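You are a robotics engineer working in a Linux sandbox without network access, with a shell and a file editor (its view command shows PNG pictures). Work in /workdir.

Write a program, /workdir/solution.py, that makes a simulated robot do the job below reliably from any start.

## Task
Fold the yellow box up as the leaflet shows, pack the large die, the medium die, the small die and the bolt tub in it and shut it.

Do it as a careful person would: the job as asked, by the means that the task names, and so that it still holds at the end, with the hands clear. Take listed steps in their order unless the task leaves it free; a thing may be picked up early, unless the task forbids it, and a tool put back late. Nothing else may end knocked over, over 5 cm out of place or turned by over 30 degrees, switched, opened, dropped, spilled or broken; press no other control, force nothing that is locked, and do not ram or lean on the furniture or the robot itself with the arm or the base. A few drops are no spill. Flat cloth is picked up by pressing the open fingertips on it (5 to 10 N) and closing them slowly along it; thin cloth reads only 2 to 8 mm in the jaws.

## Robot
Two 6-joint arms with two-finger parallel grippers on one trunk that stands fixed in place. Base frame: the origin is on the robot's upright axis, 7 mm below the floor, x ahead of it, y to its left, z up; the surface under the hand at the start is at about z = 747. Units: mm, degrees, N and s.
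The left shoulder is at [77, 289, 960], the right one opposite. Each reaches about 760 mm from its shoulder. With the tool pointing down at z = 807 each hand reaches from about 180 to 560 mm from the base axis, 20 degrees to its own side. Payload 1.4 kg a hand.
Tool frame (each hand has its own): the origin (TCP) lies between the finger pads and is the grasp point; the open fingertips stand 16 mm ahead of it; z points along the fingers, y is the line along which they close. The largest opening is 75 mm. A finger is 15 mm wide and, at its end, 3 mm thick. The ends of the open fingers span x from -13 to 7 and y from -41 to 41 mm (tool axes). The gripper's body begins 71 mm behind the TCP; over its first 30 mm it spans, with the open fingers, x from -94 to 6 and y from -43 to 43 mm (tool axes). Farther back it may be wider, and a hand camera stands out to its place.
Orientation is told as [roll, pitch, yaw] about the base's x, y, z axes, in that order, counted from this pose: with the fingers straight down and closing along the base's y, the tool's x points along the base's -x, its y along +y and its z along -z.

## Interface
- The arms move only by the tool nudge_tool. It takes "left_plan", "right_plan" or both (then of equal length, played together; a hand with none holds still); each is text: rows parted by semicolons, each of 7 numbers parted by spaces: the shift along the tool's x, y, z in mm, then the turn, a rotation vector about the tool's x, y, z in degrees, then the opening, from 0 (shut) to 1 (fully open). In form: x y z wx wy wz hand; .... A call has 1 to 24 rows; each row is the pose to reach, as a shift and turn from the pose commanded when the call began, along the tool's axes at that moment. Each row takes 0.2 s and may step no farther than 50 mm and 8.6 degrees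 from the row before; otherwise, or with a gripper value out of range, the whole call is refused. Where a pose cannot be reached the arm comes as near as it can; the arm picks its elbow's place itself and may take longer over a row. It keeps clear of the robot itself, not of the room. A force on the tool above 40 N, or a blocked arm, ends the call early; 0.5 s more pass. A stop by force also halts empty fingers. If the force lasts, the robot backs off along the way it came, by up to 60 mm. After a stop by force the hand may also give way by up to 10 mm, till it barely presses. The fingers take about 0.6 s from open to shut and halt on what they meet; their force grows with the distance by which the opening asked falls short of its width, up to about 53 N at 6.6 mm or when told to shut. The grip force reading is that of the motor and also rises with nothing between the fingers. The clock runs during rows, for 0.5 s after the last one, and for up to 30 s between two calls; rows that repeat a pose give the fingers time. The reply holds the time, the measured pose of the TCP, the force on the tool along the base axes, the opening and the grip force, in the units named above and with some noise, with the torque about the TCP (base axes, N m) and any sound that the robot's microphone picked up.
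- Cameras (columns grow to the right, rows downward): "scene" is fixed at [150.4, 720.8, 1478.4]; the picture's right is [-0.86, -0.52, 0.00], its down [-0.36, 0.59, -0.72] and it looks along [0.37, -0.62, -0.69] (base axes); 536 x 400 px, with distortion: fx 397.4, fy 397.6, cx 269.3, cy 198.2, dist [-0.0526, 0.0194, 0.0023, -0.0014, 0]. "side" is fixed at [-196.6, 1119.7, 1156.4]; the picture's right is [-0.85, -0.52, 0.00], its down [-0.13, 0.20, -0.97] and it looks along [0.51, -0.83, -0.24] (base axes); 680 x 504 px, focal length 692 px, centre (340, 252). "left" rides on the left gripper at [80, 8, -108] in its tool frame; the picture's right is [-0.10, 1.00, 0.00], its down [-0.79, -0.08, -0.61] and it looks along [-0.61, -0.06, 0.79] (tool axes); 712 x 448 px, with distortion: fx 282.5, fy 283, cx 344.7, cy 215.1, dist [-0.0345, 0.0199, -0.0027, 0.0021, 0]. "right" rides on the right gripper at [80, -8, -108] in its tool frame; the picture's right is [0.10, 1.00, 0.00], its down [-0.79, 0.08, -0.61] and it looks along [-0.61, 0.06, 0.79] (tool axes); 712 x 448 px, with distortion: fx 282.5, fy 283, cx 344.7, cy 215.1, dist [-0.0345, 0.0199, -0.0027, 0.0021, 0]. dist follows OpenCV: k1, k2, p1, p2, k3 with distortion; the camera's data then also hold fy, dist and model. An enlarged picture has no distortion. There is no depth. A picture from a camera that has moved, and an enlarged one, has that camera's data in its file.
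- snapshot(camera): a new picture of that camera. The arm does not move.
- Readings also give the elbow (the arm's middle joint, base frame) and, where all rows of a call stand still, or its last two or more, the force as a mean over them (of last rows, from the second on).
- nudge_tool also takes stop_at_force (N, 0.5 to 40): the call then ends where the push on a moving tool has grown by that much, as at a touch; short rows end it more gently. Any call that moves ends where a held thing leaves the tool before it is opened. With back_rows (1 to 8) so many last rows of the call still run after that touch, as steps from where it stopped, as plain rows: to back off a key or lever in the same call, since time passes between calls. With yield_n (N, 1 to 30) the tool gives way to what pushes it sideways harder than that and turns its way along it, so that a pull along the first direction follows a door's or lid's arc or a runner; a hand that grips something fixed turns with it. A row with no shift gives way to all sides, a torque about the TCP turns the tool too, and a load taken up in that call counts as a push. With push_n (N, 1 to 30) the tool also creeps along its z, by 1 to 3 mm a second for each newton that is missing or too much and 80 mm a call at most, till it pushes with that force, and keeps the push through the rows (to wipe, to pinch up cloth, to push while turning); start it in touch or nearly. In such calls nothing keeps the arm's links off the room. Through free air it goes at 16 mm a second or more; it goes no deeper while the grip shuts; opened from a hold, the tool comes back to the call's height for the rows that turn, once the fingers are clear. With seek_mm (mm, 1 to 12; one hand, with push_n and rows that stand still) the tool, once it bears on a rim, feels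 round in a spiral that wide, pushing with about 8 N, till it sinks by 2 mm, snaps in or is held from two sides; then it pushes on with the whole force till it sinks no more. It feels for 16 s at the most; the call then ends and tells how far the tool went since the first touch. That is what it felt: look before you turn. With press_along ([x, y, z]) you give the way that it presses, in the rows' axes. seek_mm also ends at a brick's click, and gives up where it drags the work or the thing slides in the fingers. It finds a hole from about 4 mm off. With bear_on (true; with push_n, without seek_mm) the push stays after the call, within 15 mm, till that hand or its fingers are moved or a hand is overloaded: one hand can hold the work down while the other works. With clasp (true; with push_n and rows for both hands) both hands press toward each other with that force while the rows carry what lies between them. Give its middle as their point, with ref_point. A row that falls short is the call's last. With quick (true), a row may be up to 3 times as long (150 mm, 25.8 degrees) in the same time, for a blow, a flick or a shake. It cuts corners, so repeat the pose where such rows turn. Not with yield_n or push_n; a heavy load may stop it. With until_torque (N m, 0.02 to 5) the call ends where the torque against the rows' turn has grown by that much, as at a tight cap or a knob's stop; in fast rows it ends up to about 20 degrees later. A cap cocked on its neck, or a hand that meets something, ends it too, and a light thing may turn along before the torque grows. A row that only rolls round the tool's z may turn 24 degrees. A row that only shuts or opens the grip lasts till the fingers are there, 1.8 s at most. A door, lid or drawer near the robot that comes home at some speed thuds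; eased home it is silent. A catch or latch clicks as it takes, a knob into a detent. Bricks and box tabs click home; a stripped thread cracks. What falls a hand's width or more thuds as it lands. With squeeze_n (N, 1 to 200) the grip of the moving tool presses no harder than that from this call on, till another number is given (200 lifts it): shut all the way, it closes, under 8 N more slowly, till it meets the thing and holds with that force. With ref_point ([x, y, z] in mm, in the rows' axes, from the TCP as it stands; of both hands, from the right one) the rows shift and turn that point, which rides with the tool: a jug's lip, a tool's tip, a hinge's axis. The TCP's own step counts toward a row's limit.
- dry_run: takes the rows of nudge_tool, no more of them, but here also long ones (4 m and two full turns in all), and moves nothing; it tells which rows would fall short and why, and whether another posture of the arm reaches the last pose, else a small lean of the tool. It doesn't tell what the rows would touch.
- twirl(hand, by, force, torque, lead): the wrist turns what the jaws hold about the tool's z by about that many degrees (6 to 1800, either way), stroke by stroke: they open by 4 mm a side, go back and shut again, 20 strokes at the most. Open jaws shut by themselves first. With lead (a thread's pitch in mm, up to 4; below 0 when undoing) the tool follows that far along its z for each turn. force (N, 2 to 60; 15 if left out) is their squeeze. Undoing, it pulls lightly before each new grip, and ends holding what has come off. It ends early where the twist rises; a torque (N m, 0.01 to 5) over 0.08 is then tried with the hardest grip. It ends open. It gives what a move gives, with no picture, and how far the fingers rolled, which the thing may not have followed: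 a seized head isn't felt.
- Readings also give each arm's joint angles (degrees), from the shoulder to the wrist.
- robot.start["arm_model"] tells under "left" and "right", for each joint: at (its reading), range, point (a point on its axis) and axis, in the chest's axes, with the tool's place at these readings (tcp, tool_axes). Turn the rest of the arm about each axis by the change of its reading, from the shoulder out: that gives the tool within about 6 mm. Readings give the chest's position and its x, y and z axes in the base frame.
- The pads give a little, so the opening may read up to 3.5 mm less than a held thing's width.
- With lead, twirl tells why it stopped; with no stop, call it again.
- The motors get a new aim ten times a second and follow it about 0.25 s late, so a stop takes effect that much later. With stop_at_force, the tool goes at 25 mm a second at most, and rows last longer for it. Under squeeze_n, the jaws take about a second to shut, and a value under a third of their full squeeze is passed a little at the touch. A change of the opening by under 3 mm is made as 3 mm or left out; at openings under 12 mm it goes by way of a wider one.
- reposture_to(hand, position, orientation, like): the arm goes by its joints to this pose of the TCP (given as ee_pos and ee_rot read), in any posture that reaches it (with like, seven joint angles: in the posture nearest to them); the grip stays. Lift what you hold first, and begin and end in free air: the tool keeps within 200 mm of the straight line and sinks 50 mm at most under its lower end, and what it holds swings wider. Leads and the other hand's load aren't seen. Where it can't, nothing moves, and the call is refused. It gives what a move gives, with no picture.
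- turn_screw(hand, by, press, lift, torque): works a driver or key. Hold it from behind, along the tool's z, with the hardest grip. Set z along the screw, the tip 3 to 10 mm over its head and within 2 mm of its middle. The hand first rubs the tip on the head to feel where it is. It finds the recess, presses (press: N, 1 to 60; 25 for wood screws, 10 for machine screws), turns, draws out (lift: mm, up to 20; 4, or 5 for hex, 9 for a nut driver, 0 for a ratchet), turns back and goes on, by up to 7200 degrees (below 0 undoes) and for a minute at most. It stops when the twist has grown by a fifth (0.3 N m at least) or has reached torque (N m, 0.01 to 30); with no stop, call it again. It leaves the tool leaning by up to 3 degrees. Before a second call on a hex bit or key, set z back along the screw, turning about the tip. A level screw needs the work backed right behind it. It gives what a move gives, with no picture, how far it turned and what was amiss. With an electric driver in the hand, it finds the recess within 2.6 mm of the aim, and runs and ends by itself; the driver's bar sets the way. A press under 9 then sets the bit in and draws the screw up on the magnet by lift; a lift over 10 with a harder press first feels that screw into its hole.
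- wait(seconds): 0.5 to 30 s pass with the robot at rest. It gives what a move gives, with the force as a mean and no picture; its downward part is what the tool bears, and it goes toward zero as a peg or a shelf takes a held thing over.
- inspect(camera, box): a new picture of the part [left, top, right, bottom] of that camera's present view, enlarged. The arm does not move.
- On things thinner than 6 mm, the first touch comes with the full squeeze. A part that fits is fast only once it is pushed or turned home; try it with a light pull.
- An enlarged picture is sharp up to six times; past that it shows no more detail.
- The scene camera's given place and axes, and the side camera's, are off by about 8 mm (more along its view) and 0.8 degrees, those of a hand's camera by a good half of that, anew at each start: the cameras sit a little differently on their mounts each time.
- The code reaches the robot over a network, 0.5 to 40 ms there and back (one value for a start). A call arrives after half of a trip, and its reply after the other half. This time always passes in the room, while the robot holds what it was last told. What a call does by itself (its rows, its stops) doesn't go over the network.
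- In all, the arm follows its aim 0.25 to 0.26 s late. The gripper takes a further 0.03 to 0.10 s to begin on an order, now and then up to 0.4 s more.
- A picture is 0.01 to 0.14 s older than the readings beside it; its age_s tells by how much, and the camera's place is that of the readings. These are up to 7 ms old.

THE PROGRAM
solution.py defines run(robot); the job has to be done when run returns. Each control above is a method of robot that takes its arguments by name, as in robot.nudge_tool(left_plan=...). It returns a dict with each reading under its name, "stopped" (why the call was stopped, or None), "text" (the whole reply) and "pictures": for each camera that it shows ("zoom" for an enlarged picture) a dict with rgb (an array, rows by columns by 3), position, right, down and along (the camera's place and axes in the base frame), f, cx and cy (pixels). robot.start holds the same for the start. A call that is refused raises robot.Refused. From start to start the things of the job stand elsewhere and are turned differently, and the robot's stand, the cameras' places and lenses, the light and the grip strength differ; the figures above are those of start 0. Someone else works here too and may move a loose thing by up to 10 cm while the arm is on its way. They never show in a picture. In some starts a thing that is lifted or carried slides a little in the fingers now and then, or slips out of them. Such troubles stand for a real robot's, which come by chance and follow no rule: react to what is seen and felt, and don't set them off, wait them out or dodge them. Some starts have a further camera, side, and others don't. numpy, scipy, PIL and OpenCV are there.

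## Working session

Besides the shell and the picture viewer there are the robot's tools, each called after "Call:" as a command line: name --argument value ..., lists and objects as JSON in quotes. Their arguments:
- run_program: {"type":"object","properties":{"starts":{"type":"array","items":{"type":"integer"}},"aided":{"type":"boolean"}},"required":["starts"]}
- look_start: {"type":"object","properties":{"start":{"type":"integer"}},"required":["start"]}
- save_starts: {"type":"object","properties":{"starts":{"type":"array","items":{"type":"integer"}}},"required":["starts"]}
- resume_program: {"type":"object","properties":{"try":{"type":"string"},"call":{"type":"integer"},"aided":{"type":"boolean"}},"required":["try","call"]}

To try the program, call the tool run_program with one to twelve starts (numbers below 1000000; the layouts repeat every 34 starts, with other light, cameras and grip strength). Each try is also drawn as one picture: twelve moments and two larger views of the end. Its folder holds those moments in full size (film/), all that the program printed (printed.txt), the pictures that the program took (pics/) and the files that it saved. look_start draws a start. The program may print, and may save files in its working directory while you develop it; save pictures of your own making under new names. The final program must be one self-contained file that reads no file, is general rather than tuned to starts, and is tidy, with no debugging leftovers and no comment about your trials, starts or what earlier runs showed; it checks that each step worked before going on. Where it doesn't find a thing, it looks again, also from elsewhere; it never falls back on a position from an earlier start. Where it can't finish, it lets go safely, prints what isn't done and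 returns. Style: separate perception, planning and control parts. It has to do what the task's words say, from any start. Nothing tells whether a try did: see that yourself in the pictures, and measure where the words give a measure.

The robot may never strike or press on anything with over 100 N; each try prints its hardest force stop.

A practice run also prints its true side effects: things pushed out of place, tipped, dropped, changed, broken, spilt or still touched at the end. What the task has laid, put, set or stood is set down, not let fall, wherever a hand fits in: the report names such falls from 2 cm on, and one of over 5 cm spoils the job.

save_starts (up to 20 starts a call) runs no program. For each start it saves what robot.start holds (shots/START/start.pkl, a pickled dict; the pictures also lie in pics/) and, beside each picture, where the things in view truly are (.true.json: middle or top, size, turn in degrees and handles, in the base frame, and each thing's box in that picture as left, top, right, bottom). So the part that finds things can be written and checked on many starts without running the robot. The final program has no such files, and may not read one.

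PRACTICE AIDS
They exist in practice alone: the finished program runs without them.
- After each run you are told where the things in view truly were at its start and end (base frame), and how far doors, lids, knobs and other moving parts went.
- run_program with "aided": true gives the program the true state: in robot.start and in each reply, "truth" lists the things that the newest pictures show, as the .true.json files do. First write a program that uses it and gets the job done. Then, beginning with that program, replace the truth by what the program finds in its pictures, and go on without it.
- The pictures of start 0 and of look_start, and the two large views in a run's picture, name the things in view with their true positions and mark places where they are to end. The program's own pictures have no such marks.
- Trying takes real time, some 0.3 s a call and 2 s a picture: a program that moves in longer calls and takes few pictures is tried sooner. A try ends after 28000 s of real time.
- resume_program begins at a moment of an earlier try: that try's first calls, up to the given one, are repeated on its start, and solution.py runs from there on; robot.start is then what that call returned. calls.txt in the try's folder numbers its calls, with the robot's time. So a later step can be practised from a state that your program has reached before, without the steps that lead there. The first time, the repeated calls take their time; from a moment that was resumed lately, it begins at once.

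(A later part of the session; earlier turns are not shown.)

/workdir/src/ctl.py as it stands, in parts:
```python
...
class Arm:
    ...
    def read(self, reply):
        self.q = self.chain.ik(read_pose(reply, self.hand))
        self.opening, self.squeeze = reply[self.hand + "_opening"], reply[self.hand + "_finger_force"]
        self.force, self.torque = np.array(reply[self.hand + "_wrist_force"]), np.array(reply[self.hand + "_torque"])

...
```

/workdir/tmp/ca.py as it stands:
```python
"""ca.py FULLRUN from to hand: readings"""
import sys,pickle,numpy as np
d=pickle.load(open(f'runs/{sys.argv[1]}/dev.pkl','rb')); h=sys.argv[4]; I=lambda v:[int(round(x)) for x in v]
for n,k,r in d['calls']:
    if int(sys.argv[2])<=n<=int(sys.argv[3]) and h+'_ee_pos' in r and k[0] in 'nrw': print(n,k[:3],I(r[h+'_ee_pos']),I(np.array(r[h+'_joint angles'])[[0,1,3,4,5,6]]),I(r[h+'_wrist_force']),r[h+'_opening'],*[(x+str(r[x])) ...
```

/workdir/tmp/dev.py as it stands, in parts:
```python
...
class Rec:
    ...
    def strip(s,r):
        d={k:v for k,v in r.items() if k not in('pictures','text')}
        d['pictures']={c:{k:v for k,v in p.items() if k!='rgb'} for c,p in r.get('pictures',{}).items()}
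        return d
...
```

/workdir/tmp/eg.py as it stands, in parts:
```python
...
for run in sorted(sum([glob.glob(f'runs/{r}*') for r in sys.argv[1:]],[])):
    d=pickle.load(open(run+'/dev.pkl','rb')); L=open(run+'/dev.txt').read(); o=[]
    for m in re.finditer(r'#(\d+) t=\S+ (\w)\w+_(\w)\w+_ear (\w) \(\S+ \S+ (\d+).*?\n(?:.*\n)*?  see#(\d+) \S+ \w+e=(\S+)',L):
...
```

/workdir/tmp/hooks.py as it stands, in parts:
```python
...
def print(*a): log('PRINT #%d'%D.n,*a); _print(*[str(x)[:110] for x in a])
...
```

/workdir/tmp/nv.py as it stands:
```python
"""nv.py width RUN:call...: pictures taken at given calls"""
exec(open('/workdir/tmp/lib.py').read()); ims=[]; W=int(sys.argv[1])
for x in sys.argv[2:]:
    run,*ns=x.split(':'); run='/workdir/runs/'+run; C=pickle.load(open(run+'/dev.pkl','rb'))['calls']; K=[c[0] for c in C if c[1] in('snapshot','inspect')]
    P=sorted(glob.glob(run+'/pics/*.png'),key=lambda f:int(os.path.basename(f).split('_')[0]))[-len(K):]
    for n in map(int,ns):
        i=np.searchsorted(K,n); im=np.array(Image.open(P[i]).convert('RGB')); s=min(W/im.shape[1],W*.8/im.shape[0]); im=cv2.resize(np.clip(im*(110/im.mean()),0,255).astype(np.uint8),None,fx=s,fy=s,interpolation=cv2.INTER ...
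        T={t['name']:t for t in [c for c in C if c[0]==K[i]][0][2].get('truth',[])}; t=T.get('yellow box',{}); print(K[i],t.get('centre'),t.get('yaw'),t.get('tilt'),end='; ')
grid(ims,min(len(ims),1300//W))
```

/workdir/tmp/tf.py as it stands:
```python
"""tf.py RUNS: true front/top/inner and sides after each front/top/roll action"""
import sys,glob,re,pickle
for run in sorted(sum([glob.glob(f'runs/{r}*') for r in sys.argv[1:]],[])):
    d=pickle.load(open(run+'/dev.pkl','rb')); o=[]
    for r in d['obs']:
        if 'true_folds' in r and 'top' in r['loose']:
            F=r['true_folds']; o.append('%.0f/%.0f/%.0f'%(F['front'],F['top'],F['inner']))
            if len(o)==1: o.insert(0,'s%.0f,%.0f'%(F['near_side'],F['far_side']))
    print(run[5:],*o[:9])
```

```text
truly, parts that move: yellow box left back ear turns from 90 (shut) to 0 (open) degrees: 0 at the start, -19.2 to 164.5 on the way, 90.1 at the end; yellow box left side turns from 90 (shut) to 0 (open) degrees: 0 at the start, 0 to 143.7 on the way, 89.8 at the end; yellow box left lid wing turns from 90 (shut) to 0 (open) degrees: 0 at the start, 0 to 161 on the way, 94.4 at the end; yellow box left front ear turns from 90 (shut) to 0 (open) degrees: -0 at the start, -19.2 to 161.6 on the way, 89.6 at the end; yellow box back wall turns from 90 (shut) to 0 (open) degrees: -0 at the start, -1.7 to 90.5 on the way, 87.6 at the end; yellow box lid turns from 90 (shut) to 0 (open) degrees: -0 at the start, -0.1 to 95.2 on the way, 95.2 at the end; yellow box front wall turns from 90 (shut) to 0 (open) degrees: -0 at the start, -6.4 to 90.7 on the way, 89.4 at the end; yellow box wall top turns from 90 (shut) to 0 (open) degrees: -0 at the start, -0.1 to 96.5 on the way, 94.5 at the end
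Trying again: stopped in row 3 (left hand): the arm was blocked (hand on something outside); the commanded pose is now the m
Trying again: stopped in row 20 (left hand): the force on the tool passed its limit at 40 N (the readings are from after the
Trying again: the large die is not where it was
Trying again: something is in the left hand's way
The box is folded, packed and shut.

start 89: the program ran to its end; ended at 1923 s after 879 calls; force stops 0; side effects: none; picture: runs/144_start89/film.png
truly, at the start (base frame, mm): yellow box middle [431.0, 101.0, 747.0], turned 10.0 degrees; large die middle [468.0, -178.0, 762.0], turned -132.0 degrees; yellow box inside top [431.0, 102.0, 748.0], turned 10.0 degrees; medium die middle [274.0, -77.0, 760.0], turned 166.0 degrees; small die middle [359.0, -219.0, 759.0], turned 170.0 degrees; bolt tub middle [445.0, -95.0, 761.0], turned 6.0 degrees; yellow box left side middle [322.0, 82.0, 747.0], turned to 0.0 degrees (shut 90.0, open 0.0); yellow box left back ear middle [306.0, 176.0, 747.0], turned to 0.0 degrees (shut 90.0, open 0.0); yellow box left front ear middle [339.0, -14.0, 747.0], turned to -0.0 degrees (shut 90.0, open 0.0); yellow box inner wall middle [457.0, -47.0, 747.0], turned to 0.0 degrees (shut 90.0, open 0.0); yellow box wall top middle [452.0, -21.0, 747.0], turned to -0.0 degrees (shut 90.0, open 0.0); yellow box left lid wing middle [300.0, 270.0, 747.0], turned to 0.0 degrees (shut 90.0, open 0.0); yellow box back wall middle [415.0, 195.0, 747.0], turned to -0.0 degrees (shut 90.0, open 0.0); yellow box front wall middle [448.0, 6.0, 747.0], turned to -0.0 degrees (shut 90.0, open 0.0); yellow box lid middle [399.0, 284.0, 747.0], turned to -0.0 degrees (shut 90.0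, open 0.0); yellow box right side middle [540.0, 120.0, 747.0], turned to 0.0 degrees (shut 90.0, open 0.0)
truly, at the end (base frame, mm): yellow box middle [412.0, 11.0, 747.0], turned 23.0 degrees; large die middle [367.0, 9.0, 765.0], turned -150.0 degrees; yellow box inside top [412.0, 13.0, 748.0], turned 23.0 degrees; medium die middle [437.0, 54.0, 763.0], turned 97.0 degrees; small die middle [459.0, -4.0, 762.0], turned -65.0 degrees; bolt tub middle [392.0, -37.0, 764.0], turned -154.0 degrees; caddy middle [486.0, 637.0, 758.0], turned -95.0 degrees; yellow box left front ear middle [386.0, -74.0, 771.0], turned to 89.6 degrees (shut 90.0, open 0.0); yellow box right back ear middle [441.0, 97.0, 771.0], turned to 89.9 degrees (shut 90.0, open 0.0); yellow box back wall middle [385.0, 78.0, 771.0], turned to 87.6 degrees (shut 90.0, open 0.0); yellow box wall top middle [439.0, -52.0, 795.0], turned to 91.0 degrees (shut 90.0, open 0.0); yellow box left side middle [332.0, -22.0, 771.0], turned to 89.7 degrees (shut 90.0, open 0.0); yellow box left lid wing middle [337.0, -15.0, 773.0], turned to 96.7 degrees (shut 90.0, open 0.0); yellow box front wall middle [440.0, -55.0, 771.0], turned to 89.4 degrees (shut 90.0, open 0.0); yellow box inner wall middle [437.0, -48.0, 771.0], turned to 88.2 degrees (shut 90.0, open 0.0); yellow box lid flap middle [435.0, -44.0, 769.0], turned to 84.4 degrees (shut 90.0, open 0.0)
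truly, parts that move: yellow box left side turns from 90 (shut) to 0 (open) degrees: 0 at the start, 0 to 144.4 on the way, 89.7 at the end; yellow box left back ear turns from 90 (shut) to 0 (open) degrees: 0 at the start, -22.2 to 164.7 on the way, 90 at the end; yellow box left front ear turns from 90 (shut) to 0 (open) degrees: -0 at the start, -22.2 to 163.3 on the way, 89.6 at the end; yellow box inner wall turns from 90 (shut) to 0 (open) degrees: 0 at the start, 0 to 105.5 on the way, 88.2 at the end; yellow box wall top turns from 90 (shut) to 0 (open) degrees: -0 at the start, -0.2 to 97.5 on the way, 91 at the end; yellow box left lid wing turns from 90 (shut) to 0 (open) degrees: 0 at the start, 0 to 165.8 on the way, 96.7 at the end; yellow box back wall turns from 90 (shut) to 0 (open) degrees: -0 at the start, -2.7 to 90.6 on the way, 87.6 at the end; yellow box front wall turns from 90 (shut) to 0 (open) degrees: -0 at the start, -7.2 to 90.5 on the way, 89.4 at the end
Trying again: stopped in row 3 (left hand): the arm was blocked (hand on something outside); the commanded pose is now the m
Trying again: the left hand does not reach its place
Trying again: the medium die is not where it was
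The box is folded, packed and shut.

start 90: the program ran to its end; ended at 1541 s after 668 calls; force stops 1, the hardest at 45 N; side effects: none; picture: runs/144_start90/film.png
truly, at the start (base frame, mm): yellow box middle [458.0, 153.0, 739.0], turned 13.0 degrees; large die middle [408.0, -153.0, 754.0], turned -39.0 degrees; yellow box inside top [458.0, 154.0, 741.0], turned 13.0 degrees; medium die middle [317.0, -71.0, 753.0], turned -149.0 degrees; small die middle [611.0, -111.0, 752.0], turned 111.0 degrees; bolt tub middle [477.0, -81.0, 753.0], turned -51.0 degrees; yellow box left side middle [350.0, 127.0, 739.0], turned to 0.0 degrees (shut 90.0, open 0.0); yellow box left back ear middle [329.0, 220.0, 739.0], turned to 0.0 degrees (shut 90.0, open 0.0); yellow box left front ear middle [373.0, 32.0, 739.0], turned to -0.0 degrees (shut 90.0, open 0.0); yellow box left lid wing middle [317.0, 314.0, 739.0], turned to 0.0 degrees (shut 90.0, open 0.0); yellow box back wall middle [436.0, 246.0, 739.0], turned to -0.0 degrees (shut 90.0, open 0.0); yellow box front wall middle [480.0, 59.0, 739.0], turned to -0.0 degrees (shut 90.0, open 0.0); yellow box inner wall middle [493.0, 7.0, 739.0], turned to 0.0 degrees (shut 90.0, open 0.0); yellow box lid middle [415.0, 334.0, 739.0], turned to -0.0 degrees (shut 90.0, open 0.0); yellow box wall top middle [486.0, 33.0, 739.0], turned to -0.0 degrees (shut 90.0, open 0.0); yellow box right side middle [566.0, 178.0, 739.0], turned to 0.0 degrees (shut 90.0, open 0.0)
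truly, at the end (base frame, mm): yellow box middle [499.0, -82.0, 739.0], turned 26.0 degrees; large die middle [408.0, -153.0, 754.0], turned -39.0 degrees; yellow box inside top [499.0, -80.0, 741.0], turned 26.0 degrees; medium die middle [317.0, -71.0, 753.0], turned -149.0 degrees; small die middle [620.0, -124.0, 752.0], turned 107.0 degrees; bolt tub middle [520.0, -176.0, 753.0], turned -52.0 degrees; caddy middle [384.0, 690.0, 751.0], turned -84.0 degrees; yellow box lid flap middle [400.0, 122.0, 853.0], turned to 55.2 degrees (shut 90.0, open 0.0); yellow box left front ear middle [478.0, -169.0, 764.0], turned to 89.6 degrees (shut 90.0, open 0.0); yellow box left side middle [421.0, -120.0, 763.0], turned to 89.5 degrees (shut 90.0, open 0.0); yellow box right lid wing middle [500.0, 99.0, 816.0], turned to 97.3 degrees (shut 90.0, open 0.0); yellow box lid middle [425.0, 70.0, 799.0], turned to -0.5 degrees (shut 90.0, open 0.0); yellow box wall top middle [529.0, -143.0, 787.0], turned to 90.6 degrees (shut 90.0, open 0.0); yellow box front wall middle [531.0, -146.0, 763.0], turned to 89.4 degrees (shut 90.0, open 0.0); yellow box inner wall middle [528.0, -140.0, 764.0], turned to 88.5 degrees (shut 90.0, open 0.0); yellow box left lid wing middle [356.0, 29.0, 816.0], turned to 94.6 degrees (shut 90.0, open 0.0)
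truly, parts that move: yellow box left side turns from 90 (shut) to 0 (open) degrees: 0 at the start, 0 to 141.5 on the way, 89.5 at the end; yellow box left back ear turns from 90 (shut) to 0 (open) degrees: 0 at the start, -15.3 to 164.5 on the way, 90.1 at the end; yellow box left front ear turns from 90 (shut) to 0 (open) degrees: -0 at the start, -15.3 to 163.8 on the way, 89.6 at the end; yellow box left lid wing turns from 90 (shut) to 0 (open) degrees: 0 at the start, 0 to 161.4 on the way, 94.6 at the end; yellow box back wall turns from 90 (shut) to 0 (open) degrees: -0 at the start, -1.2 to 52.4 on the way, 31.8 at the end; yellow box front wall turns from 90 (shut) to 0 (open) degrees: -0 at the start, -7.2 to 90.8 on the way, 89.4 at the end; yellow box inner wall turns from 90 (shut) to 0 (open) degrees: 0 at the start, 0 to 111 on the way, 88.5 at the end; yellow box lid turns from 90 (shut) to 0 (open) degrees: -0 at the start, -0.6 to 14.9 on the way, -0.5 at the end
Trying again: stopped in row 3 (left hand): the force on the tool passed its limit at 45 N (the readings are from after the 
Not done: the box is not to be seen on the table

start 91: the program ran to its end; ended at 1909 s after 946 calls; force stops 1, the hardest at 51 N; side effects: none; picture: runs/144_start91/film.png
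truly, at the start (base frame, mm): yellow box middle [523.0, 184.0, 741.0], turned 23.0 degrees; large die middle [446.0, -78.0, 756.0], turned -96.0 degrees; yellow box inside top [522.0, 186.0, 743.0], turned 23.0 degrees; medium die middle [485.0, -177.0, 755.0], turned 117.0 degrees; small die middle [677.0, -119.0, 754.0], turned 72.0 degrees; bolt tub middle [595.0, -96.0, 755.0], turned 127.0 degrees; yellow box left side middle [421.0, 140.0, 741.0], turned to 0.0 degrees (shut 90.0, open 0.0); yellow box left front ear middle [460.0, 51.0, 741.0], turned to -0.0 degrees (shut 90.0, open 0.0); yellow box left back ear middle [384.0, 228.0, 741.0], turned to 0.0 degrees (shut 90.0, open 0.0); yellow box left lid wing middle [356.0, 318.0, 741.0], turned to 0.0 degrees (shut 90.0, open 0.0); yellow box inner wall middle [582.0, 46.0, 741.0], turned to 0.0 degrees (shut 90.0, open 0.0); yellow box back wall middle [485.0, 272.0, 741.0], turned to -0.0 degrees (shut 90.0, open 0.0); yellow box wall top middle [572.0, 71.0, 741.0], turned to -0.0 degrees (shut 90.0, open 0.0); yellow box front wall middle [561.0, 96.0, 741.0], turned to -0.0 degrees (shut 90.0, open 0.0); yellow box lid middle [449.0, 355.0, 741.0], turned to 0.0 degrees (shut 90.0, open 0.0)
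truly, at the end (base frame, mm): yellow box middle [404.0, 78.0, 741.0], turned 9.0 degrees; large die middle [433.0, 113.0, 759.0], turned -78.0 degrees; yellow box inside top [404.0, 80.0, 743.0], turned 9.0 degrees; medium die middle [358.0, 99.0, 758.0], turned 82.0 degrees; small die middle [439.0, 57.0, 757.0], turned 151.0 degrees; bolt tub middle [368.0, 44.0, 758.0], turned -135.0 degrees; yellow box left back ear middle [334.0, 136.0, 765.0], turned to 90.1 degrees (shut 90.0, open 0.0); yellow box back wall middle [392.0, 150.0, 765.0], turned to 87.6 degrees (shut 90.0, open 0.0); yellow box right back ear middle [452.0, 155.0, 765.0], turned to 90.0 degrees (shut 90.0, open 0.0); yellow box lid middle [403.0, 85.0, 786.0], turned to 95.2 degrees (shut 90.0, open 0.0); yellow box left lid wing middle [323.0, 70.0, 768.0], turned to 93.5 degrees (shut 90.0, open 0.0); yellow box left side middle [318.0, 64.0, 765.0], turned to 89.8 degrees (shut 90.0, open 0.0); yellow box right lid wing middle [482.0, 96.0, 768.0], turned to 95.8 degrees (shut 90.0, open 0.0); yellow box right side middle [489.0, 92.0, 765.0], turned to 89.7 degrees (shut 90.0, open 0.0); caddy middle [537.0, 658.0, 753.0], turned -89.0 degrees; yellow box wall top middle [415.0, 10.0, 789.0], turned to 90.6 degrees (shut 90.0, open 0.0)
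truly, parts that move: yellow box left side turns from 90 (shut) to 0 (open) degrees: 0 at the start, 0 to 138.7 on the way, 89.8 at the end; yellow box left front ear turns from 90 (shut) to 0 (open) degrees: -0 at the start, -7.8 to 163.3 on the way, 89.6 at the end; yellow box left back ear turns from 90 (shut) to 0 (open) degrees: 0 at the start, -7.8 to 164.3 on the way, 90.1 at the end; yellow box left lid wing turns from 90 (shut) to 0 (open) degrees: 0 at the start, 0 to 162.6 on the way, 93.5 at the end; yellow box inner wall turns from 90 (shut) to 0 (open) degrees: 0 at the start, 0 to 108.8 on the way, 88.6 at the end; yellow box back wall turns from 90 (shut) to 0 (open) degrees: -0 at the start, -4.6 to 90.6 on the way, 87.6 at the end; yellow box wall top turns from 90 (shut) to 0 (open) degrees: -0 at the start, -0.2 to 95.7 on the way, 90.6 at the end; yellow box front wall turns from 90 (shut) to 0 (open) degrees: -0 at the start, -7.3 to 91.4 on the way, 89.4 at the end
Trying again: stopped in row 2 (left hand): the force on the tool passed its limit at 51 N (the readings are from after the 
Trying again: the medium die is not where it was
The box is folded, packed and shut.

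start 92: the program ran to its end; ended at 1707 s after 803 calls; force stops 2, the hardest at 44 N; side effects: none; picture: runs/144_start92/film.png
truly, at the start (base frame, mm): yellow box middle [337.0, 169.0, 749.0], turned 23.0 degrees; large die middle [322.0, -176.0, 764.0], turned -174.0 degrees; yellow box inside top [336.0, 171.0, 750.0], turned 23.0 degrees; medium die middle [511.0, -146.0, 762.0], turned -51.0 degrees; small die middle [408.0, -184.0, 761.0], turned -177.0 degrees; bolt tub middle [356.0, -98.0, 763.0], turned 108.0 degrees; yellow box left side middle [235.0, 126.0, 749.0], turned to -0.0 degrees (shut 90.0, open 0.0); yellow box left front ear middle [273.0, 36.0, 749.0], turned to -0.0 degrees (shut 90.0, open 0.0); yellow box front wall middle [374.0, 81.0, 749.0], turned to -0.0 degrees (shut 90.0, open 0.0); yellow box wall top middle [385.0, 56.0, 749.0], turned to -0.0 degrees (shut 90.0, open 0.0); yellow box left back ear middle [198.0, 214.0, 749.0], turned to 0.0 degrees (shut 90.0, open 0.0); yellow box inner wall middle [396.0, 31.0, 749.0], turned to -0.0 degrees (shut 90.0, open 0.0); yellow box back wall middle [299.0, 257.0, 749.0], turned to -0.0 degrees (shut 90.0, open 0.0); yellow box right side middle [438.0, 213.0, 749.0], turned to -0.0 degrees (shut 90.0, open 0.0); yellow box right front ear middle [476.0, 123.0, 749.0], turned to -0.0 degrees (shut 90.0, open 0.0); yellow box left lid wing middle [170.0, 304.0, 749.0], turned to 0.0 degrees (shut 90.0, open 0.0)
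truly, at the end (base frame, mm): yellow box middle [397.0, 46.0, 749.0], turned 22.0 degrees; large die middle [352.0, 56.0, 767.0], turned 108.0 degrees; yellow box inside top [396.0, 47.0, 750.0], turned 22.0 degrees; medium die middle [438.0, 35.0, 765.0], turned 2.0 degrees; small die middle [369.0, 7.0, 764.0], turned -72.0 degrees; bolt tub middle [416.0, 94.0, 766.0], turned 88.0 degrees; caddy middle [344.0, 641.0, 760.0], turned -84.0 degrees; yellow box right back ear middle [427.0, 131.0, 773.0], turned to 90.0 degrees (shut 90.0, open 0.0); yellow box back wall middle [370.0, 113.0, 773.0], turned to 87.8 degrees (shut 90.0, open 0.0); yellow box left back ear middle [316.0, 87.0, 773.0], turned to 89.9 degrees (shut 90.0, open 0.0); yellow box lid middle [395.0, 52.0, 793.0], turned to 95.0 degrees (shut 90.0, open 0.0); yellow box right lid wing middle [469.0, 80.0, 775.0], turned to 97.2 degrees (shut 90.0, open 0.0); yellow box right side middle [477.0, 78.0, 773.0], turned to 89.7 degrees (shut 90.0, open 0.0); die box leaflet middle [654.0, 171.0, 880.0], turned -96.0 degrees; yellow box left lid wing middle [321.0, 20.0, 775.0], turned to 95.8 degrees (shut 90.0, open 0.0); yellow box left front ear middle [369.0, -39.0, 773.0], turned to 89.6 degrees (shut 90.0, open 0.0)
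truly, parts that move: yellow box left side turns from 90 (shut) to 0 (open) degrees: -0 at the start, -0 to 148.2 on the way, 89.2 at the end; yellow box left front ear turns from 90 (shut) to 0 (open) degrees: -0 at the start, -31.9 to 163.8 on the way, 89.6 at the end; yellow box front wall turns from 90 (shut) to 0 (open) degrees: -0 at the start, -9.7 to 91.5 on the way, 89.4 at the end; yellow box wall top turns from 90 (shut) to 0 (open) degrees: -0 at the start, -0.3 to 98.5 on the way, 88.4 at the end; yellow box left back ear turns from 90 (shut) to 0 (open) degrees: 0 at the start, -31.8 to 163.6 on the way, 89.9 at the end; yellow box inner wall turns from 90 (shut) to 0 (open) degrees: -0 at the start, -1.5 to 107.1 on the way, 90.9 at the end; yellow box back wall turns from 90 (shut) to 0 (open) degrees: -0 at the start, -1.4 to 90.7 on the way, 87.8 at the end; yellow box right side turns from 90 (shut) to 0 (open) degrees: -0 at the start, -0 to 148 on the way, 89.7 at the end
Trying again: stopped in row 24 (left hand): the force on the tool passed its limit at 41 N (the readings are from after the
Trying again: stopped in row 20 (left hand): the force on the tool passed its limit at 44 N (the readings are from after the
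Trying again: the small die is not where it was
The box is folded, packed and shut.

start 93: the program ran to its end; ended at 1884 s after 925 calls; force stops 1, the hardest at 42 N; side effects: none; picture: runs/144_start93/film.png
truly, at the start (base frame, mm): yellow box middle [492.0, 70.0, 750.0], turned 10.0 degrees; large die middle [449.0, -259.0, 765.0], turned 163.0 degrees; yellow box inside top [492.0, 71.0, 752.0], turned 10.0 degrees; medium die middle [536.0, -254.0, 764.0], turned -29.0 degrees; small die middle [406.0, -174.0, 763.0], turned 148.0 degrees; bolt tub middle [363.0, -244.0, 764.0], turned 155.0 degrees; yellow box left side middle [384.0, 50.0, 750.0], turned to 0.0 degrees (shut 90.0, open 0.0); yellow box left back ear middle [367.0, 143.0, 750.0], turned to 0.0 degrees (shut 90.0, open 0.0); yellow box left front ear middle [401.0, -46.0, 750.0], turned to -0.0 degrees (shut 90.0, open 0.0); yellow box left lid wing middle [360.0, 238.0, 750.0], turned to 0.0 degrees (shut 90.0, open 0.0); yellow box back wall middle [475.0, 164.0, 750.0], turned to -0.0 degrees (shut 90.0, open 0.0); yellow box front wall middle [510.0, -25.0, 750.0], turned to -0.0 degrees (shut 90.0, open 0.0); yellow box wall top middle [515.0, -51.0, 750.0], turned to -0.0 degrees (shut 90.0, open 0.0); yellow box inner wall middle [519.0, -78.0, 750.0], turned to 0.0 degrees (shut 90.0, open 0.0); yellow box lid middle [459.0, 253.0, 750.0], turned to -0.0 degrees (shut 90.0, open 0.0); yellow box right side middle [601.0, 90.0, 750.0], turned to 0.0 degrees (shut 90.0, open 0.0)
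truly, at the end (base frame, mm): yellow box middle [395.0, -18.0, 750.0], turned 19.0 degrees; large die middle [420.0, 18.0, 768.0], turned 92.0 degrees; yellow box inside top [394.0, -17.0, 752.0], turned 19.0 degrees; small die middle [436.0, -28.0, 766.0], turned -104.0 degrees; bolt tub middle [364.0, -53.0, 767.0], turned -96.0 degrees; yellow box left front ear middle [363.0, -102.0, 774.0], turned to 89.6 degrees (shut 90.0, open 0.0); yellow box wall top middle [417.0, -83.0, 798.0], turned to 90.9 degrees (shut 90.0, open 0.0); yellow box left side middle [313.0, -47.0, 774.0], turned to 89.7 degrees (shut 90.0, open 0.0); yellow box front wall middle [418.0, -86.0, 774.0], turned to 89.4 degrees (shut 90.0, open 0.0); yellow box left lid wing middle [317.0, -40.0, 777.0], turned to 94.7 degrees (shut 90.0, open 0.0); yellow box inner wall middle [416.0, -80.0, 774.0], turned to 88.2 degrees (shut 90.0, open 0.0); yellow box lid flap middle [414.0, -75.0, 772.0], turned to 84.5 degrees (shut 90.0, open 0.0); yellow box back wall middle [371.0, 50.0, 774.0], turned to 87.6 degrees (shut 90.0, open 0.0); yellow box left back ear middle [316.0, 27.0, 774.0], turned to 89.8 degrees (shut 90.0, open 0.0); yellow box right back ear middle [429.0, 66.0, 774.0], turned to 89.7 degrees (shut 90.0, open 0.0); caddy middle [573.0, 553.0, 762.0], turned -95.0 degrees
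truly, parts that move: yellow box left side turns from 90 (shut) to 0 (open) degrees: 0 at the start, 0 to 147.8 on the way, 89.7 at the end; yellow box left back ear turns from 90 (shut) to 0 (open) degrees: 0 at the start, -29.3 to 164 on the way, 89.8 at the end; yellow box left front ear turns from 90 (shut) to 0 (open) degrees: -0 at the start, -29.4 to 162.5 on the way, 89.6 at the end; yellow box left lid wing turns from 90 (shut) to 0 (open) degrees: 0 at the start, 0 to 164 on the way, 94.7 at the end; yellow box back wall turns from 90 (shut) to 0 (open) degrees: -0 at the start, -6.8 to 90.5 on the way, 87.6 at the end; yellow box front wall turns from 90 (shut) to 0 (open) degrees: -0 at the start, -8 to 91.1 on the way, 89.4 at the end; yellow box wall top turns from 90 (shut) to 0 (open) degrees: -0 at the start, -0.1 to 97.8 on the way, 90.9 at the end; yellow box inner wall turns from 90 (shut) to 0 (open) degrees: 0 at the start, 0 to 106.2 on the way, 88.2 at the end
Trying again: stopped in row 3 (left hand): the force on the tool passed its limit at 42 N (the readings are from after the 
The box is folded, packed and shut.

start 94: the program ran to its end; ended at 1722 s after 839 calls; force stops 0; side effects: none; picture: runs/144_start94/film.png
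truly, at the start (base frame, mm): yellow box middle [409.0, 171.0, 751.0], turned 5.0 degrees; large die middle [427.0, -46.0, 766.0], turned 68.0 degrees; yellow box inside top [409.0, 173.0, 752.0], turned 5.0 degrees; medium die middle [373.0, -154.0, 764.0], turned 149.0 degrees; small die middle [546.0, -152.0, 763.0], turned -156.0 degrees; bolt tub middle [293.0, -68.0, 765.0], turned -179.0 degrees; yellow box left side middle [298.0, 162.0, 751.0], turned to 0.0 degrees (shut 90.0, open 0.0); yellow box left front ear middle [306.0, 65.0, 751.0], turned to -0.0 degrees (shut 90.0, open 0.0); yellow box front wall middle [417.0, 76.0, 751.0], turned to -0.0 degrees (shut 90.0, open 0.0); yellow box left back ear middle [291.0, 257.0, 751.0], turned to 0.0 degrees (shut 90.0, open 0.0); yellow box wall top middle [419.0, 48.0, 751.0], turned to -0.0 degrees (shut 90.0, open 0.0); yellow box inner wall middle [421.0, 22.0, 751.0], turned to 0.0 degrees (shut 90.0, open 0.0); yellow box back wall middle [401.0, 267.0, 751.0], turned to -0.0 degrees (shut 90.0, open 0.0); yellow box right side middle [519.0, 180.0, 751.0], turned to 0.0 degrees (shut 90.0, open 0.0); yellow box right front ear middle [527.0, 83.0, 751.0], turned to -0.0 degrees (shut 90.0, open 0.0); yellow box left lid wing middle [293.0, 352.0, 751.0], turned to 0.0 degrees (shut 90.0, open 0.0)
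truly, at the end (base frame, mm): yellow box middle [353.0, 84.0, 751.0], turned -10.0 degrees; large die middle [390.0, 108.0, 769.0], turned 79.0 degrees; yellow box inside top [353.0, 86.0, 752.0], turned -10.0 degrees; small die middle [383.0, 56.0, 766.0], turned -105.0 degrees; bolt tub middle [313.0, 68.0, 768.0], turned -158.0 degrees; yellow box left back ear middle [306.0, 162.0, 775.0], turned to 89.9 degrees (shut 90.0, open 0.0); yellow box back wall middle [366.0, 155.0, 775.0], turned to 87.8 degrees (shut 90.0, open 0.0); yellow box left lid wing middle [275.0, 103.0, 777.0], turned to 95.9 degrees (shut 90.0, open 0.0); yellow box left side middle [268.0, 99.0, 775.0], turned to 89.7 degrees (shut 90.0, open 0.0); yellow box right back ear middle [424.0, 141.0, 775.0], turned to 89.9 degrees (shut 90.0, open 0.0); yellow box lid middle [354.0, 91.0, 796.0], turned to 95.0 degrees (shut 90.0, open 0.0); caddy middle [392.0, 673.0, 762.0], turned -85.0 degrees; yellow box left front ear middle [285.0, 27.0, 775.0], turned to 89.6 degrees (shut 90.0, open 0.0); yellow box right lid wing middle [432.0, 75.0, 778.0], turned to 97.7 degrees (shut 90.0, open 0.0); yellow box wall top middle [341.0, 17.0, 799.0], turned to 89.1 degrees (shut 90.0, open 0.0); yellow box right side middle [438.0, 69.0, 775.0], turned to 89.7 degrees (shut 90.0, open 0.0)
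truly, parts that move: yellow box left side turns from 90 (shut) to 0 (open) degrees: 0 at the start, 0 to 145.7 on the way, 89.7 at the end; yellow box left front ear turns from 90 (shut) to 0 (open) degrees: -0 at the start, -24.2 to 163.6 on the way, 89.6 at the end; yellow box front wall turns from 90 (shut) to 0 (open) degrees: -0 at the start, -6.9 to 90.6 on the way, 89.4 at the end; yellow box left back ear turns from 90 (shut) to 0 (open) degrees: 0 at the start, -24.2 to 164 on the way, 89.9 at the end; yellow box wall top turns from 90 (shut) to 0 (open) degrees: -0 at the start, -0.2 to 98.5 on the way, 89.1 at the end; yellow box inner wall turns from 90 (shut) to 0 (open) degrees: 0 at the start, -1.5 to 104.1 on the way, 90 at the end; yellow box back wall turns from 90 (shut) to 0 (open) degrees: -0 at the start, -1 to 90.7 on the way, 87.8 at the end; yellow box right side turns from 90 (shut) to 0 (open) degrees: 0 at the start, 0 to 147.4 on the way, 89.7 at the end
Trying again: something is in the left hand's way
The box is folded, packed and shut.

start 95: the program ran to its end; ended at 1616 s after 769 calls; force stops 0; side effects: none; picture: runs/144_start95/film.png
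truly, at the start (base frame, mm): yellow box middle [471.0, 241.0, 739.0], turned 13.0 degrees; large die middle [434.0, -25.0, 754.0], turned 40.0 degrees; yellow box inside top [470.0, 243.0, 741.0], turned 13.0 degrees; medium die middle [684.0, 61.0, 753.0], turned -100.0 degrees; small die middle [568.0, -58.0, 752.0], turned 40.0 degrees; bolt tub middle [651.0, -70.0, 753.0], turned 147.0 degrees; yellow box left side middle [363.0, 217.0, 739.0], turned to 0.0 degrees (shut 90.0, open 0.0); yellow box left front ear middle [384.0, 122.0, 739.0], turned to -0.0 degrees (shut 90.0, open 0.0); yellow box left back ear middle [342.0, 310.0, 739.0], turned to 0.0 degrees (shut 90.0, open 0.0); yellow box front wall middle [491.0, 148.0, 739.0], turned to -0.0 degrees (shut 90.0, open 0.0); yellow box wall top middle [497.0, 121.0, 739.0], turned to -0.0 degrees (shut 90.0, open 0.0); yellow box back wall middle [450.0, 335.0, 739.0], turned to -0.0 degrees (shut 90.0, open 0.0); yellow box inner wall middle [503.0, 95.0, 739.0], turned to 0.0 degrees (shut 90.0, open 0.0); yellow box left lid wing middle [332.0, 404.0, 739.0], turned to 0.0 degrees (shut 90.0, open 0.0); yellow box lid middle [430.0, 423.0, 739.0], turned to 0.0 degrees (shut 90.0, open 0.0); yellow box right side middle [579.0, 266.0, 739.0], turned to 0.0 degrees (shut 90.0, open 0.0)
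truly, at the end (base frame, mm): yellow box middle [386.0, 83.0, 739.0], turned 11.0 degrees; large die middle [417.0, 122.0, 757.0], turned -31.0 degrees; yellow box inside top [386.0, 85.0, 741.0], turned 11.0 degrees; medium die middle [344.0, 101.0, 756.0], turned -129.0 degrees; small die middle [426.0, 63.0, 755.0], turned 101.0 degrees; bolt tub middle [353.0, 49.0, 756.0], turned -132.0 degrees; yellow box right back ear middle [432.0, 162.0, 763.0], turned to 89.7 degrees (shut 90.0, open 0.0); yellow box back wall middle [373.0, 155.0, 763.0], turned to 87.6 degrees (shut 90.0, open 0.0); caddy middle [453.0, 749.0, 751.0], turned -84.0 degrees; yellow box left back ear middle [315.0, 140.0, 763.0], turned to 89.7 degrees (shut 90.0, open 0.0); yellow box lid middle [385.0, 90.0, 784.0], turned to 95.2 degrees (shut 90.0, open 0.0); yellow box right lid wing middle [464.0, 103.0, 766.0], turned to 96.4 degrees (shut 90.0, open 0.0); yellow box right side middle [471.0, 99.0, 763.0], turned to 89.7 degrees (shut 90.0, open 0.0); yellow box left lid wing middle [306.0, 73.0, 766.0], turned to 94.9 degrees (shut 90.0, open 0.0); die box leaflet middle [778.0, 326.0, 870.0], turned -82.0 degrees; yellow box left side middle [301.0, 67.0, 763.0], turned to 89.7 degrees (shut 90.0, open 0.0)
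truly, parts that move: yellow box left side turns from 90 (shut) to 0 (open) degrees: 0 at the start, 0 to 145.2 on the way, 89.7 at the end; yellow box left front ear turns from 90 (shut) to 0 (open) degrees: -0 at the start, -23 to 162.4 on the way, 89.6 at the end; yellow box left back ear turns from 90 (shut) to 0 (open) degrees: 0 at the start, -23 to 163.6 on the way, 89.7 at the end; yellow box front wall turns from 90 (shut) to 0 (open) degrees: -0 at the start, -8.2 to 90.9 on the way, 89.4 at the end; yellow box wall top turns from 90 (shut) to 0 (open) degrees: -0 at the start, -0.3 to 96.7 on the way, 88.2 at the end; yellow box back wall turns from 90 (shut) to 0 (open) degrees: -0 at the start, -1.6 to 90.7 on the way, 87.6 at the end; yellow box inner wall turns from 90 (shut) to 0 (open) degrees: 0 at the start, 0 to 100.7 on the way, 91 at the end; yellow box left lid wing turns from 90 (shut) to 0 (open) degrees: 0 at the start, 0 to 163.1 on the way, 94.9 at the end
The box is folded, packed and shut.
```

```bash
cd /workdir; python tmp/tf.py 144; python tmp/lg.py 144_start79 500 | grep -v find# | head -40; python tmp/lg.py 144_start90 600 | grep -v find# | head -30
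```

```text
144_start79 s79,80 0/32/-1 33/32/1 50/50/1
144_start81 s78,83 1/0/-1 32/26/1 49/44/38
144_start83 s79,79 47/1/1 24/39/5 46/50/6
144_start89 s82,78 38/16/1 23/35/1
144_start90 s79,81 44/1/1 25/39/3 49/48/6
144_start91 s74,80 44/1/1 25/37/4 44/49/4 44/51/14 51/51/15 52/51/17 52/51/19 52/51/21
144_start92 s82,75 0/2/-2 28/32/1 50/48/4
144_start93 s82,79 28/30/1
144_start94 s79,81 0/3/-2 33/26/1 17/34/5 34/35/6
144_start95 s76,78 44/1/1 24/36/6 41/49/7
== 144_start79 
#516 carry l to (325,0,20)
#531 front r: 34,32
#552 roll r:
   rolling#567 tip [ 14.4 -69.9  38.6] dev [-5.6 -8.1 -7.2] op 38.3 front=91 top=92 inner=14 nfe=96 fs=92 ffe=101 50,52
#579 roll r:
   rolling#593 tip [  2.2 -75.3   5. ] dev [-17.8 -17.  -32.7] op 45.2 front=89 top=97 inner=61 fs=90
   pinched#598 tip [ 13.2 -70.8  13.2] dev [-6.8 -1.6 -5.3] op 8.7 front=90 top=74 inner=106 fs=88
   [603] click, click 
   pinched#603 tip [ 15.1 -71.3   9.9] dev [-4.9 -2.1 -8.7] op 8.7 front=90 top=87 inner=94 fs=89
   pinched#608 tip [ 15.2 -71.6  10.9] dev [-4.8 -2.4 -7.7] op 8.7 front=90 top=92 inner=88 fs=89
#614 far_wing l: 14 33 87 100
#669 carry l to (445,20,40)  [#679 moved 6/0]
#679 near_wing l: -1 -2 2
#720 flap l: 21 [#736 fw=88(seen 96)] 33 [#747 fw=88(seen 96)] 53 [#758 fw=88(seen 96)]
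#758 near_wing l: 26 70 98 96
  examined#799 front=90 top=90 inner=90 flap=52 ns=90 nfe=90 nbe=92 nw=96 fs=90 ffe=90 fbe=92 fw=88
  examined#810 front=90 top=90 inner=90 flap=53 ns=90 nfe=90 nbe=91 nw=98 fs=90 ffe=90 fbe=92 fw=87
   move#818 l L (506,-82)>(378,-162) tilt -30 cost 5
   spot#823 large die shift [ 0.9 -8.4  3.2] like 0.79 err 9
   settle#833 l [6.3, 3.4, 4.4, 5.8, 5.4]
   spot#837 large die shift [ 4.5 -9. ] like 0.90 err 15
   move#844 b R (468,-172)>(486,-192) tilt -30 cost 5
   spot#850 bolt tub shift [ 5.2 -3.5 -1.1] like 0.83 err 4
   spot#864 bolt tub shift [-8.  -1.5] like 0.90 err 1
   move#870 m L (612,-61)>(522,-132) tilt -50 cost 13
   spot#877 medium die shift [-34. -34.   0.] like 0.00 err 49
PRINT #877 Trying again: the medium die is not where it was
  examined#888 front=90 top=90 inner=90 flap=54 ns=90 nfe=90 nbe=91 nw=98 fs=90 ffe=90 fbe=92 fw=86
   move#902 m L (611,-61)>(522,-132) tilt -50 cost 16
   spot#910 medium die shift [-34. -34.   0.] like 0.00 err 50
PRINT #910 Trying again: the medium die is not where it was
  examined#921 front=90 top=90 inner=90 flap=54 ns=90 nfe=90 nbe=91 nw=98 fs=90 ffe=90 fbe=92 fw=86
   move#935 m L (611,-61)>(522,-132) tilt -50 cost 19
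   settle#942 l [8.4, 6.5, 5.1, 2.2]
   spot#943 medium die shift [-34. -34.   0.] like 0.00 err 50
PRINT #943 Trying again: the medium die is not where it was
  examined#954 front=90 top=90 inner=90 flap=54 ns=90 nfe=90 nbe=91 nw=98 fs=90 ffe=90 fbe=92 fw=86
   move#968 m L (612,-61)>(522,-132) tilt -50 cost 22
   spot#977 medium die shift [-34. -34.   0.] like 0.00 err 49
== 144_start90 
#630 carry l to (460,40,20)
#639 back l:  [#647 ag0.66]
   pushed#650 tip [ -1.1  46.4 145.4] dev [-1.1  5.8 -4.4] op 0.0 lid=15 flap=53 34,5 23,9 [#663 ag0.21 moved 124/7 back=32(seen 23) lid=-0(seen 9) POSE OFF 27.2/0.0 tilt 2]
  examined#663 front=90 top=90 inner=90 back=23 lid=9 flap=52 ns=90 nfe=90 nbe=92 nw=95 fs=90 ffe=90 fbe=92 fw=97
PRINT #663 Not done: the box is not to be seen on the table
END #668 t=1541 wall 1718
```

```bash
cd /workdir && cat > tmp/hi.py <<'E'
"""hi.py RUNS: hindrances with the action in which they came"""
import sys,glob,re
for run in sorted(sum([glob.glob(f'runs/{r}*') for r in sys.argv[1:]],[])):
    last=prev='';n=0
    for l in open(run+'/dev.txt').read().splitlines():
        if l[0]=='#' or 'move#' in l: last=re.sub(r't=\S+ ','',l.strip())
        if l.startswith('PRINT') and 'is folded' not in l and (n:=n+1)<6:
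            t=re.sub(r'Trying again: |PRINT |\(the readings.*|; the commanded.*|out of reach, approached as far as the arm can|the force on the tool passed its limit ','',l)
            print(run[5:],last[:62],'|',t[:95],'|',prev.strip()[:70] if re.search('spot|settle',prev) else '')
        prev=l
E
python tmp/hi.py 144 | grep -v start79
```

```text
144_start81 #94 near_side l (0, -1, 0) | #100 stopped in row 22 (left hand): at 40 N  | 
144_start81 #407 front r (0, 1, 0) pin [ 0. 42.] tilt 20 | #419 right hand  row 19 (row 19: the arm would meet the other arm; short by 7.0 mm and 0.0 degr | 
144_start81 #444 front r (-15, 1, 0) pin [ 0. 58.] tilt 10 | #458 right hand  row 1 (row 1: the arm would meet the other arm; short by 7.0 mm and 1.0 degree | 
144_start83 #127 far_side l (40, -1, -20) | #135 stopped in row 3 (left hand): the arm was blocked (hand on something outside) | 
144_start83 #576 far_wing l (200, 1, 0) | #583 stopped in row 20 (left hand): at 40 N  | 
144_start83 move#701 l R (584,-25)>(452,61) tilt -30 cost 5 | #707 the large die is not where it was | spot#707 large die shift [15.5 28.   0. ] like 0.19 err 46
144_start83 move#744 l L (580,41)>(453,59) tilt -30 cost 5 | #750 something is in the left hand's way | settle#750 l [10.0, 7.8, 11.1]
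144_start89 #534 far_wing l (200, 1, 0) | #541 stopped in row 3 (left hand): the arm was blocked (hand on something outside) | 
144_start89 #592 lid l (-40, 1, 0) pin [ 45. -10.] tilt 10 | #596 the left hand does not reach its place | 
144_start89 move#713 m L (628,116)>(434,6) tilt -40 cost 150 | #718 the medium die is not where it was | spot#718 medium die shift [-9.  -1.5  0. ] like 0.24 err 409
144_start90 #467 far_wing l (200, 1, 0) | #476 stopped in row 3 (left hand): at 45 N  | 
144_start90 #639 back l (0, 1, 0) pin [-45. -10.] tilt 20 | #663 Not done: the box is not to be seen on the table | 
144_start91 #112 near_side l (40, -1, 20) | #121 stopped in row 2 (left hand): at 51 N  | 
144_start91 move#829 m R (482,-172)>(359,101) tilt 0 cost 1 | #834 the medium die is not where it was | spot#834 medium die shift [-20.5 -12.    0. ] like 0.03 err 89
144_start92 #470 far_wing l (200, 1, 0) | #477 stopped in row 24 (left hand): at 41 N  | 
144_start92 #496 far_wing l (200, 1, 0) | #503 stopped in row 20 (left hand): at 44 N  | 
144_start92 move#707 s R (408,-191)>(374,6) tilt 0 cost 1 | #710 the small die is not where it was | spot#710 small die shift [-15.5   1.5   0. ] like 0.05 err 83
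144_start93 #611 far_wing l (200, -1, 0) | #619 stopped in row 3 (left hand): at 42 N  | 
144_start94 #693 carry l to (325,80,10) | #703 something is in the left hand's way | settle#703 l [39.5, 12.0, 9.9]
```

```bash
cd /workdir && python tmp/ca.py 144_start90 646 660 left | cut -c1-170; python tmp/nv.py 420 144_start90:647:651:654:660:663; cp tmp/m.png tmp/m1.png; python tmp/nv.py 500 144_start79:877:910:823; python tmp/lg.py 144_start91 380 | grep -v find# | sed -n 1,32p | cut -c1-150
```

```text
646 nud [377, 447, 947] [-26, 28, 76, 76, 92, 17] [6, 3, 1] 75.0 
648 nud [359, 312, 834] [-23, 27, 116, 40, 51, -1] [4, 4, -2] 0.0 
649 nud [413, 155, 890] [5, 21, 110, 31, 56, 34] [-5, 1, 1] 0.0 
650 nud [439, 85, 892] [15, 27, 101, 28, 60, 45] [-7, 4, 0] 0.0 
652 nud [374, 270, 865] [-15, 22, 115, 40, 51, 9] [0, -1, -3] 0.0 
655 nud [374, 270, 865] [-15, 22, 115, 40, 51, 9] [0, -1, -3] 0.0 
656 nud [373, 270, 865] [-15, 22, 115, 40, 51, 8] [0, 0, -2] 0.0 
657 nud [395, 78, 828] [37, 22, 116, 17, 110, 51] [1, 0, 2] 75.0 
659 nud [408, 353, 947] [-10, 29, 76, 77, 91, 16] [-4, 0, -2] 75.0 
660 nud [379, 448, 948] [-26, 29, 76, 76, 91, 16] [-2, 0, -1] 75.0 
647 [456.0, 33.0, 739.0] 20.0 0; 651 [456.0, 33.0, 739.0] 20.0 0; 654 [456.0, 33.0, 739.0] 20.0 0; 662 [500.0, -82.0, 742.0] 26.0 2; 663 [500.0, -82.0, 742.0] 26.0 2; 877 [458.0, 16.0, 744.0] 40.0 0; 910 [458.0, 16.0, 744.0] 40.0 0; 823 [458.0, 16.0, 744.0] 40.0 0; == 144_start91 
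#411 carry l to (400,140,-20)
#420 front r: 43,7
#435 top r:
   creased#445 tip [  -2.9 -121.1    4.2] dev [ -2.9 -10.6 -13.8] op 12.6 front=-0 top=74 inner=15 25,41
#451 roll r:
   rolling#463 tip [ -3.9 -73.5  38.4] dev [ -3.9 -13.   -6.7] op 40.9 front=85 top=90 inner=13 nfe=108 fs=90 ffe=95 44,52
#469 roll r:
   rolling#481 tip [ -5.3 -77.   35.7] dev [ -5.3 -19.   -8. ] op 46.2 front=81 top=82 inner=33 ns=92 nfe=98 fs=90 48,62
#487 roll r:
   rolling#498 tip [ -1.7 -67.7  33.1] dev [-1.7  1.2 12.3] op 48.5 front=91 top=70 inner=32 nfe=117 fs=90 ffe=108 53,66
#504 roll r:
   rolling#516 tip [ -0.6 -66.6  31.9] dev [-0.6  2.2 11.1] op 47.0 front=91 top=69 inner=37 nfe=113 fs=90 ffe=106 55,69
#522 roll r:
   rolling#533 tip [ -0.  -69.4  32.5] dev [ 0.   1.2 13. ] op 48.5 front=91 top=68 inner=39 nfe=112 fs=89 ffe=101 55,71
#539 roll r:
   rolling#550 tip [  0.1 -67.3  32.5] dev [ 0.1  3.3 13. ] op 46.4 front=91 top=65 inner=42 nfe=114 fs=89 ffe=104 53,75
#556 roll r:
   rolling#567 tip [  0.9 -65.4  26.3] dev [ 0.9 -1.2  1. ] op 46.2 front=91 top=66 inner=51 nfe=105 fs=88 ffe=98
   pinched#573 tip [ -1.3 -70.6  18.9] dev [-1.3 -1.5  0.3] op 8.8 front=90 top=72 inner=108 fs=88
   pinched#579 tip [ -4.1 -72.4   9.9] dev [-4.1 -3.3 -8.7] op 8.8 front=90 top=76 inner=104 fs=89
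   [584] click, click 
   pinched#585 tip [ -4.9 -73.3   8.3] dev [ -4.9  -4.1 -10.3] op 9.0 front=90 top=89 inner=92 fs=89
   pinched#591 tip [ -5.7 -73.3   9.3] dev [-5.7 -4.1 -9.2] op 9.0 front=90 top=94 inner=87 fs=90
#598 flap l: 19
   settle#615 l [3.0, 6.0, 1.5] 36
#622 flap l: 57
#632 near_wing l: 22 36 76 94
#684 far_wing l: 9 31 78 97
  examined#742 front=90 top=90 inner=90 flap=56 ns=90 nfe=90 nbe=89 nw=97 fs=90 ffe=90 fbe=90 fw=97
#742 lid l:
   lifted#753 tip [-41.1 149.4 179.6] dev [-1.1 -1.5 -5. ] op 2.3 back=56 lid=11 flap=31 nw=95 20,0,49
```

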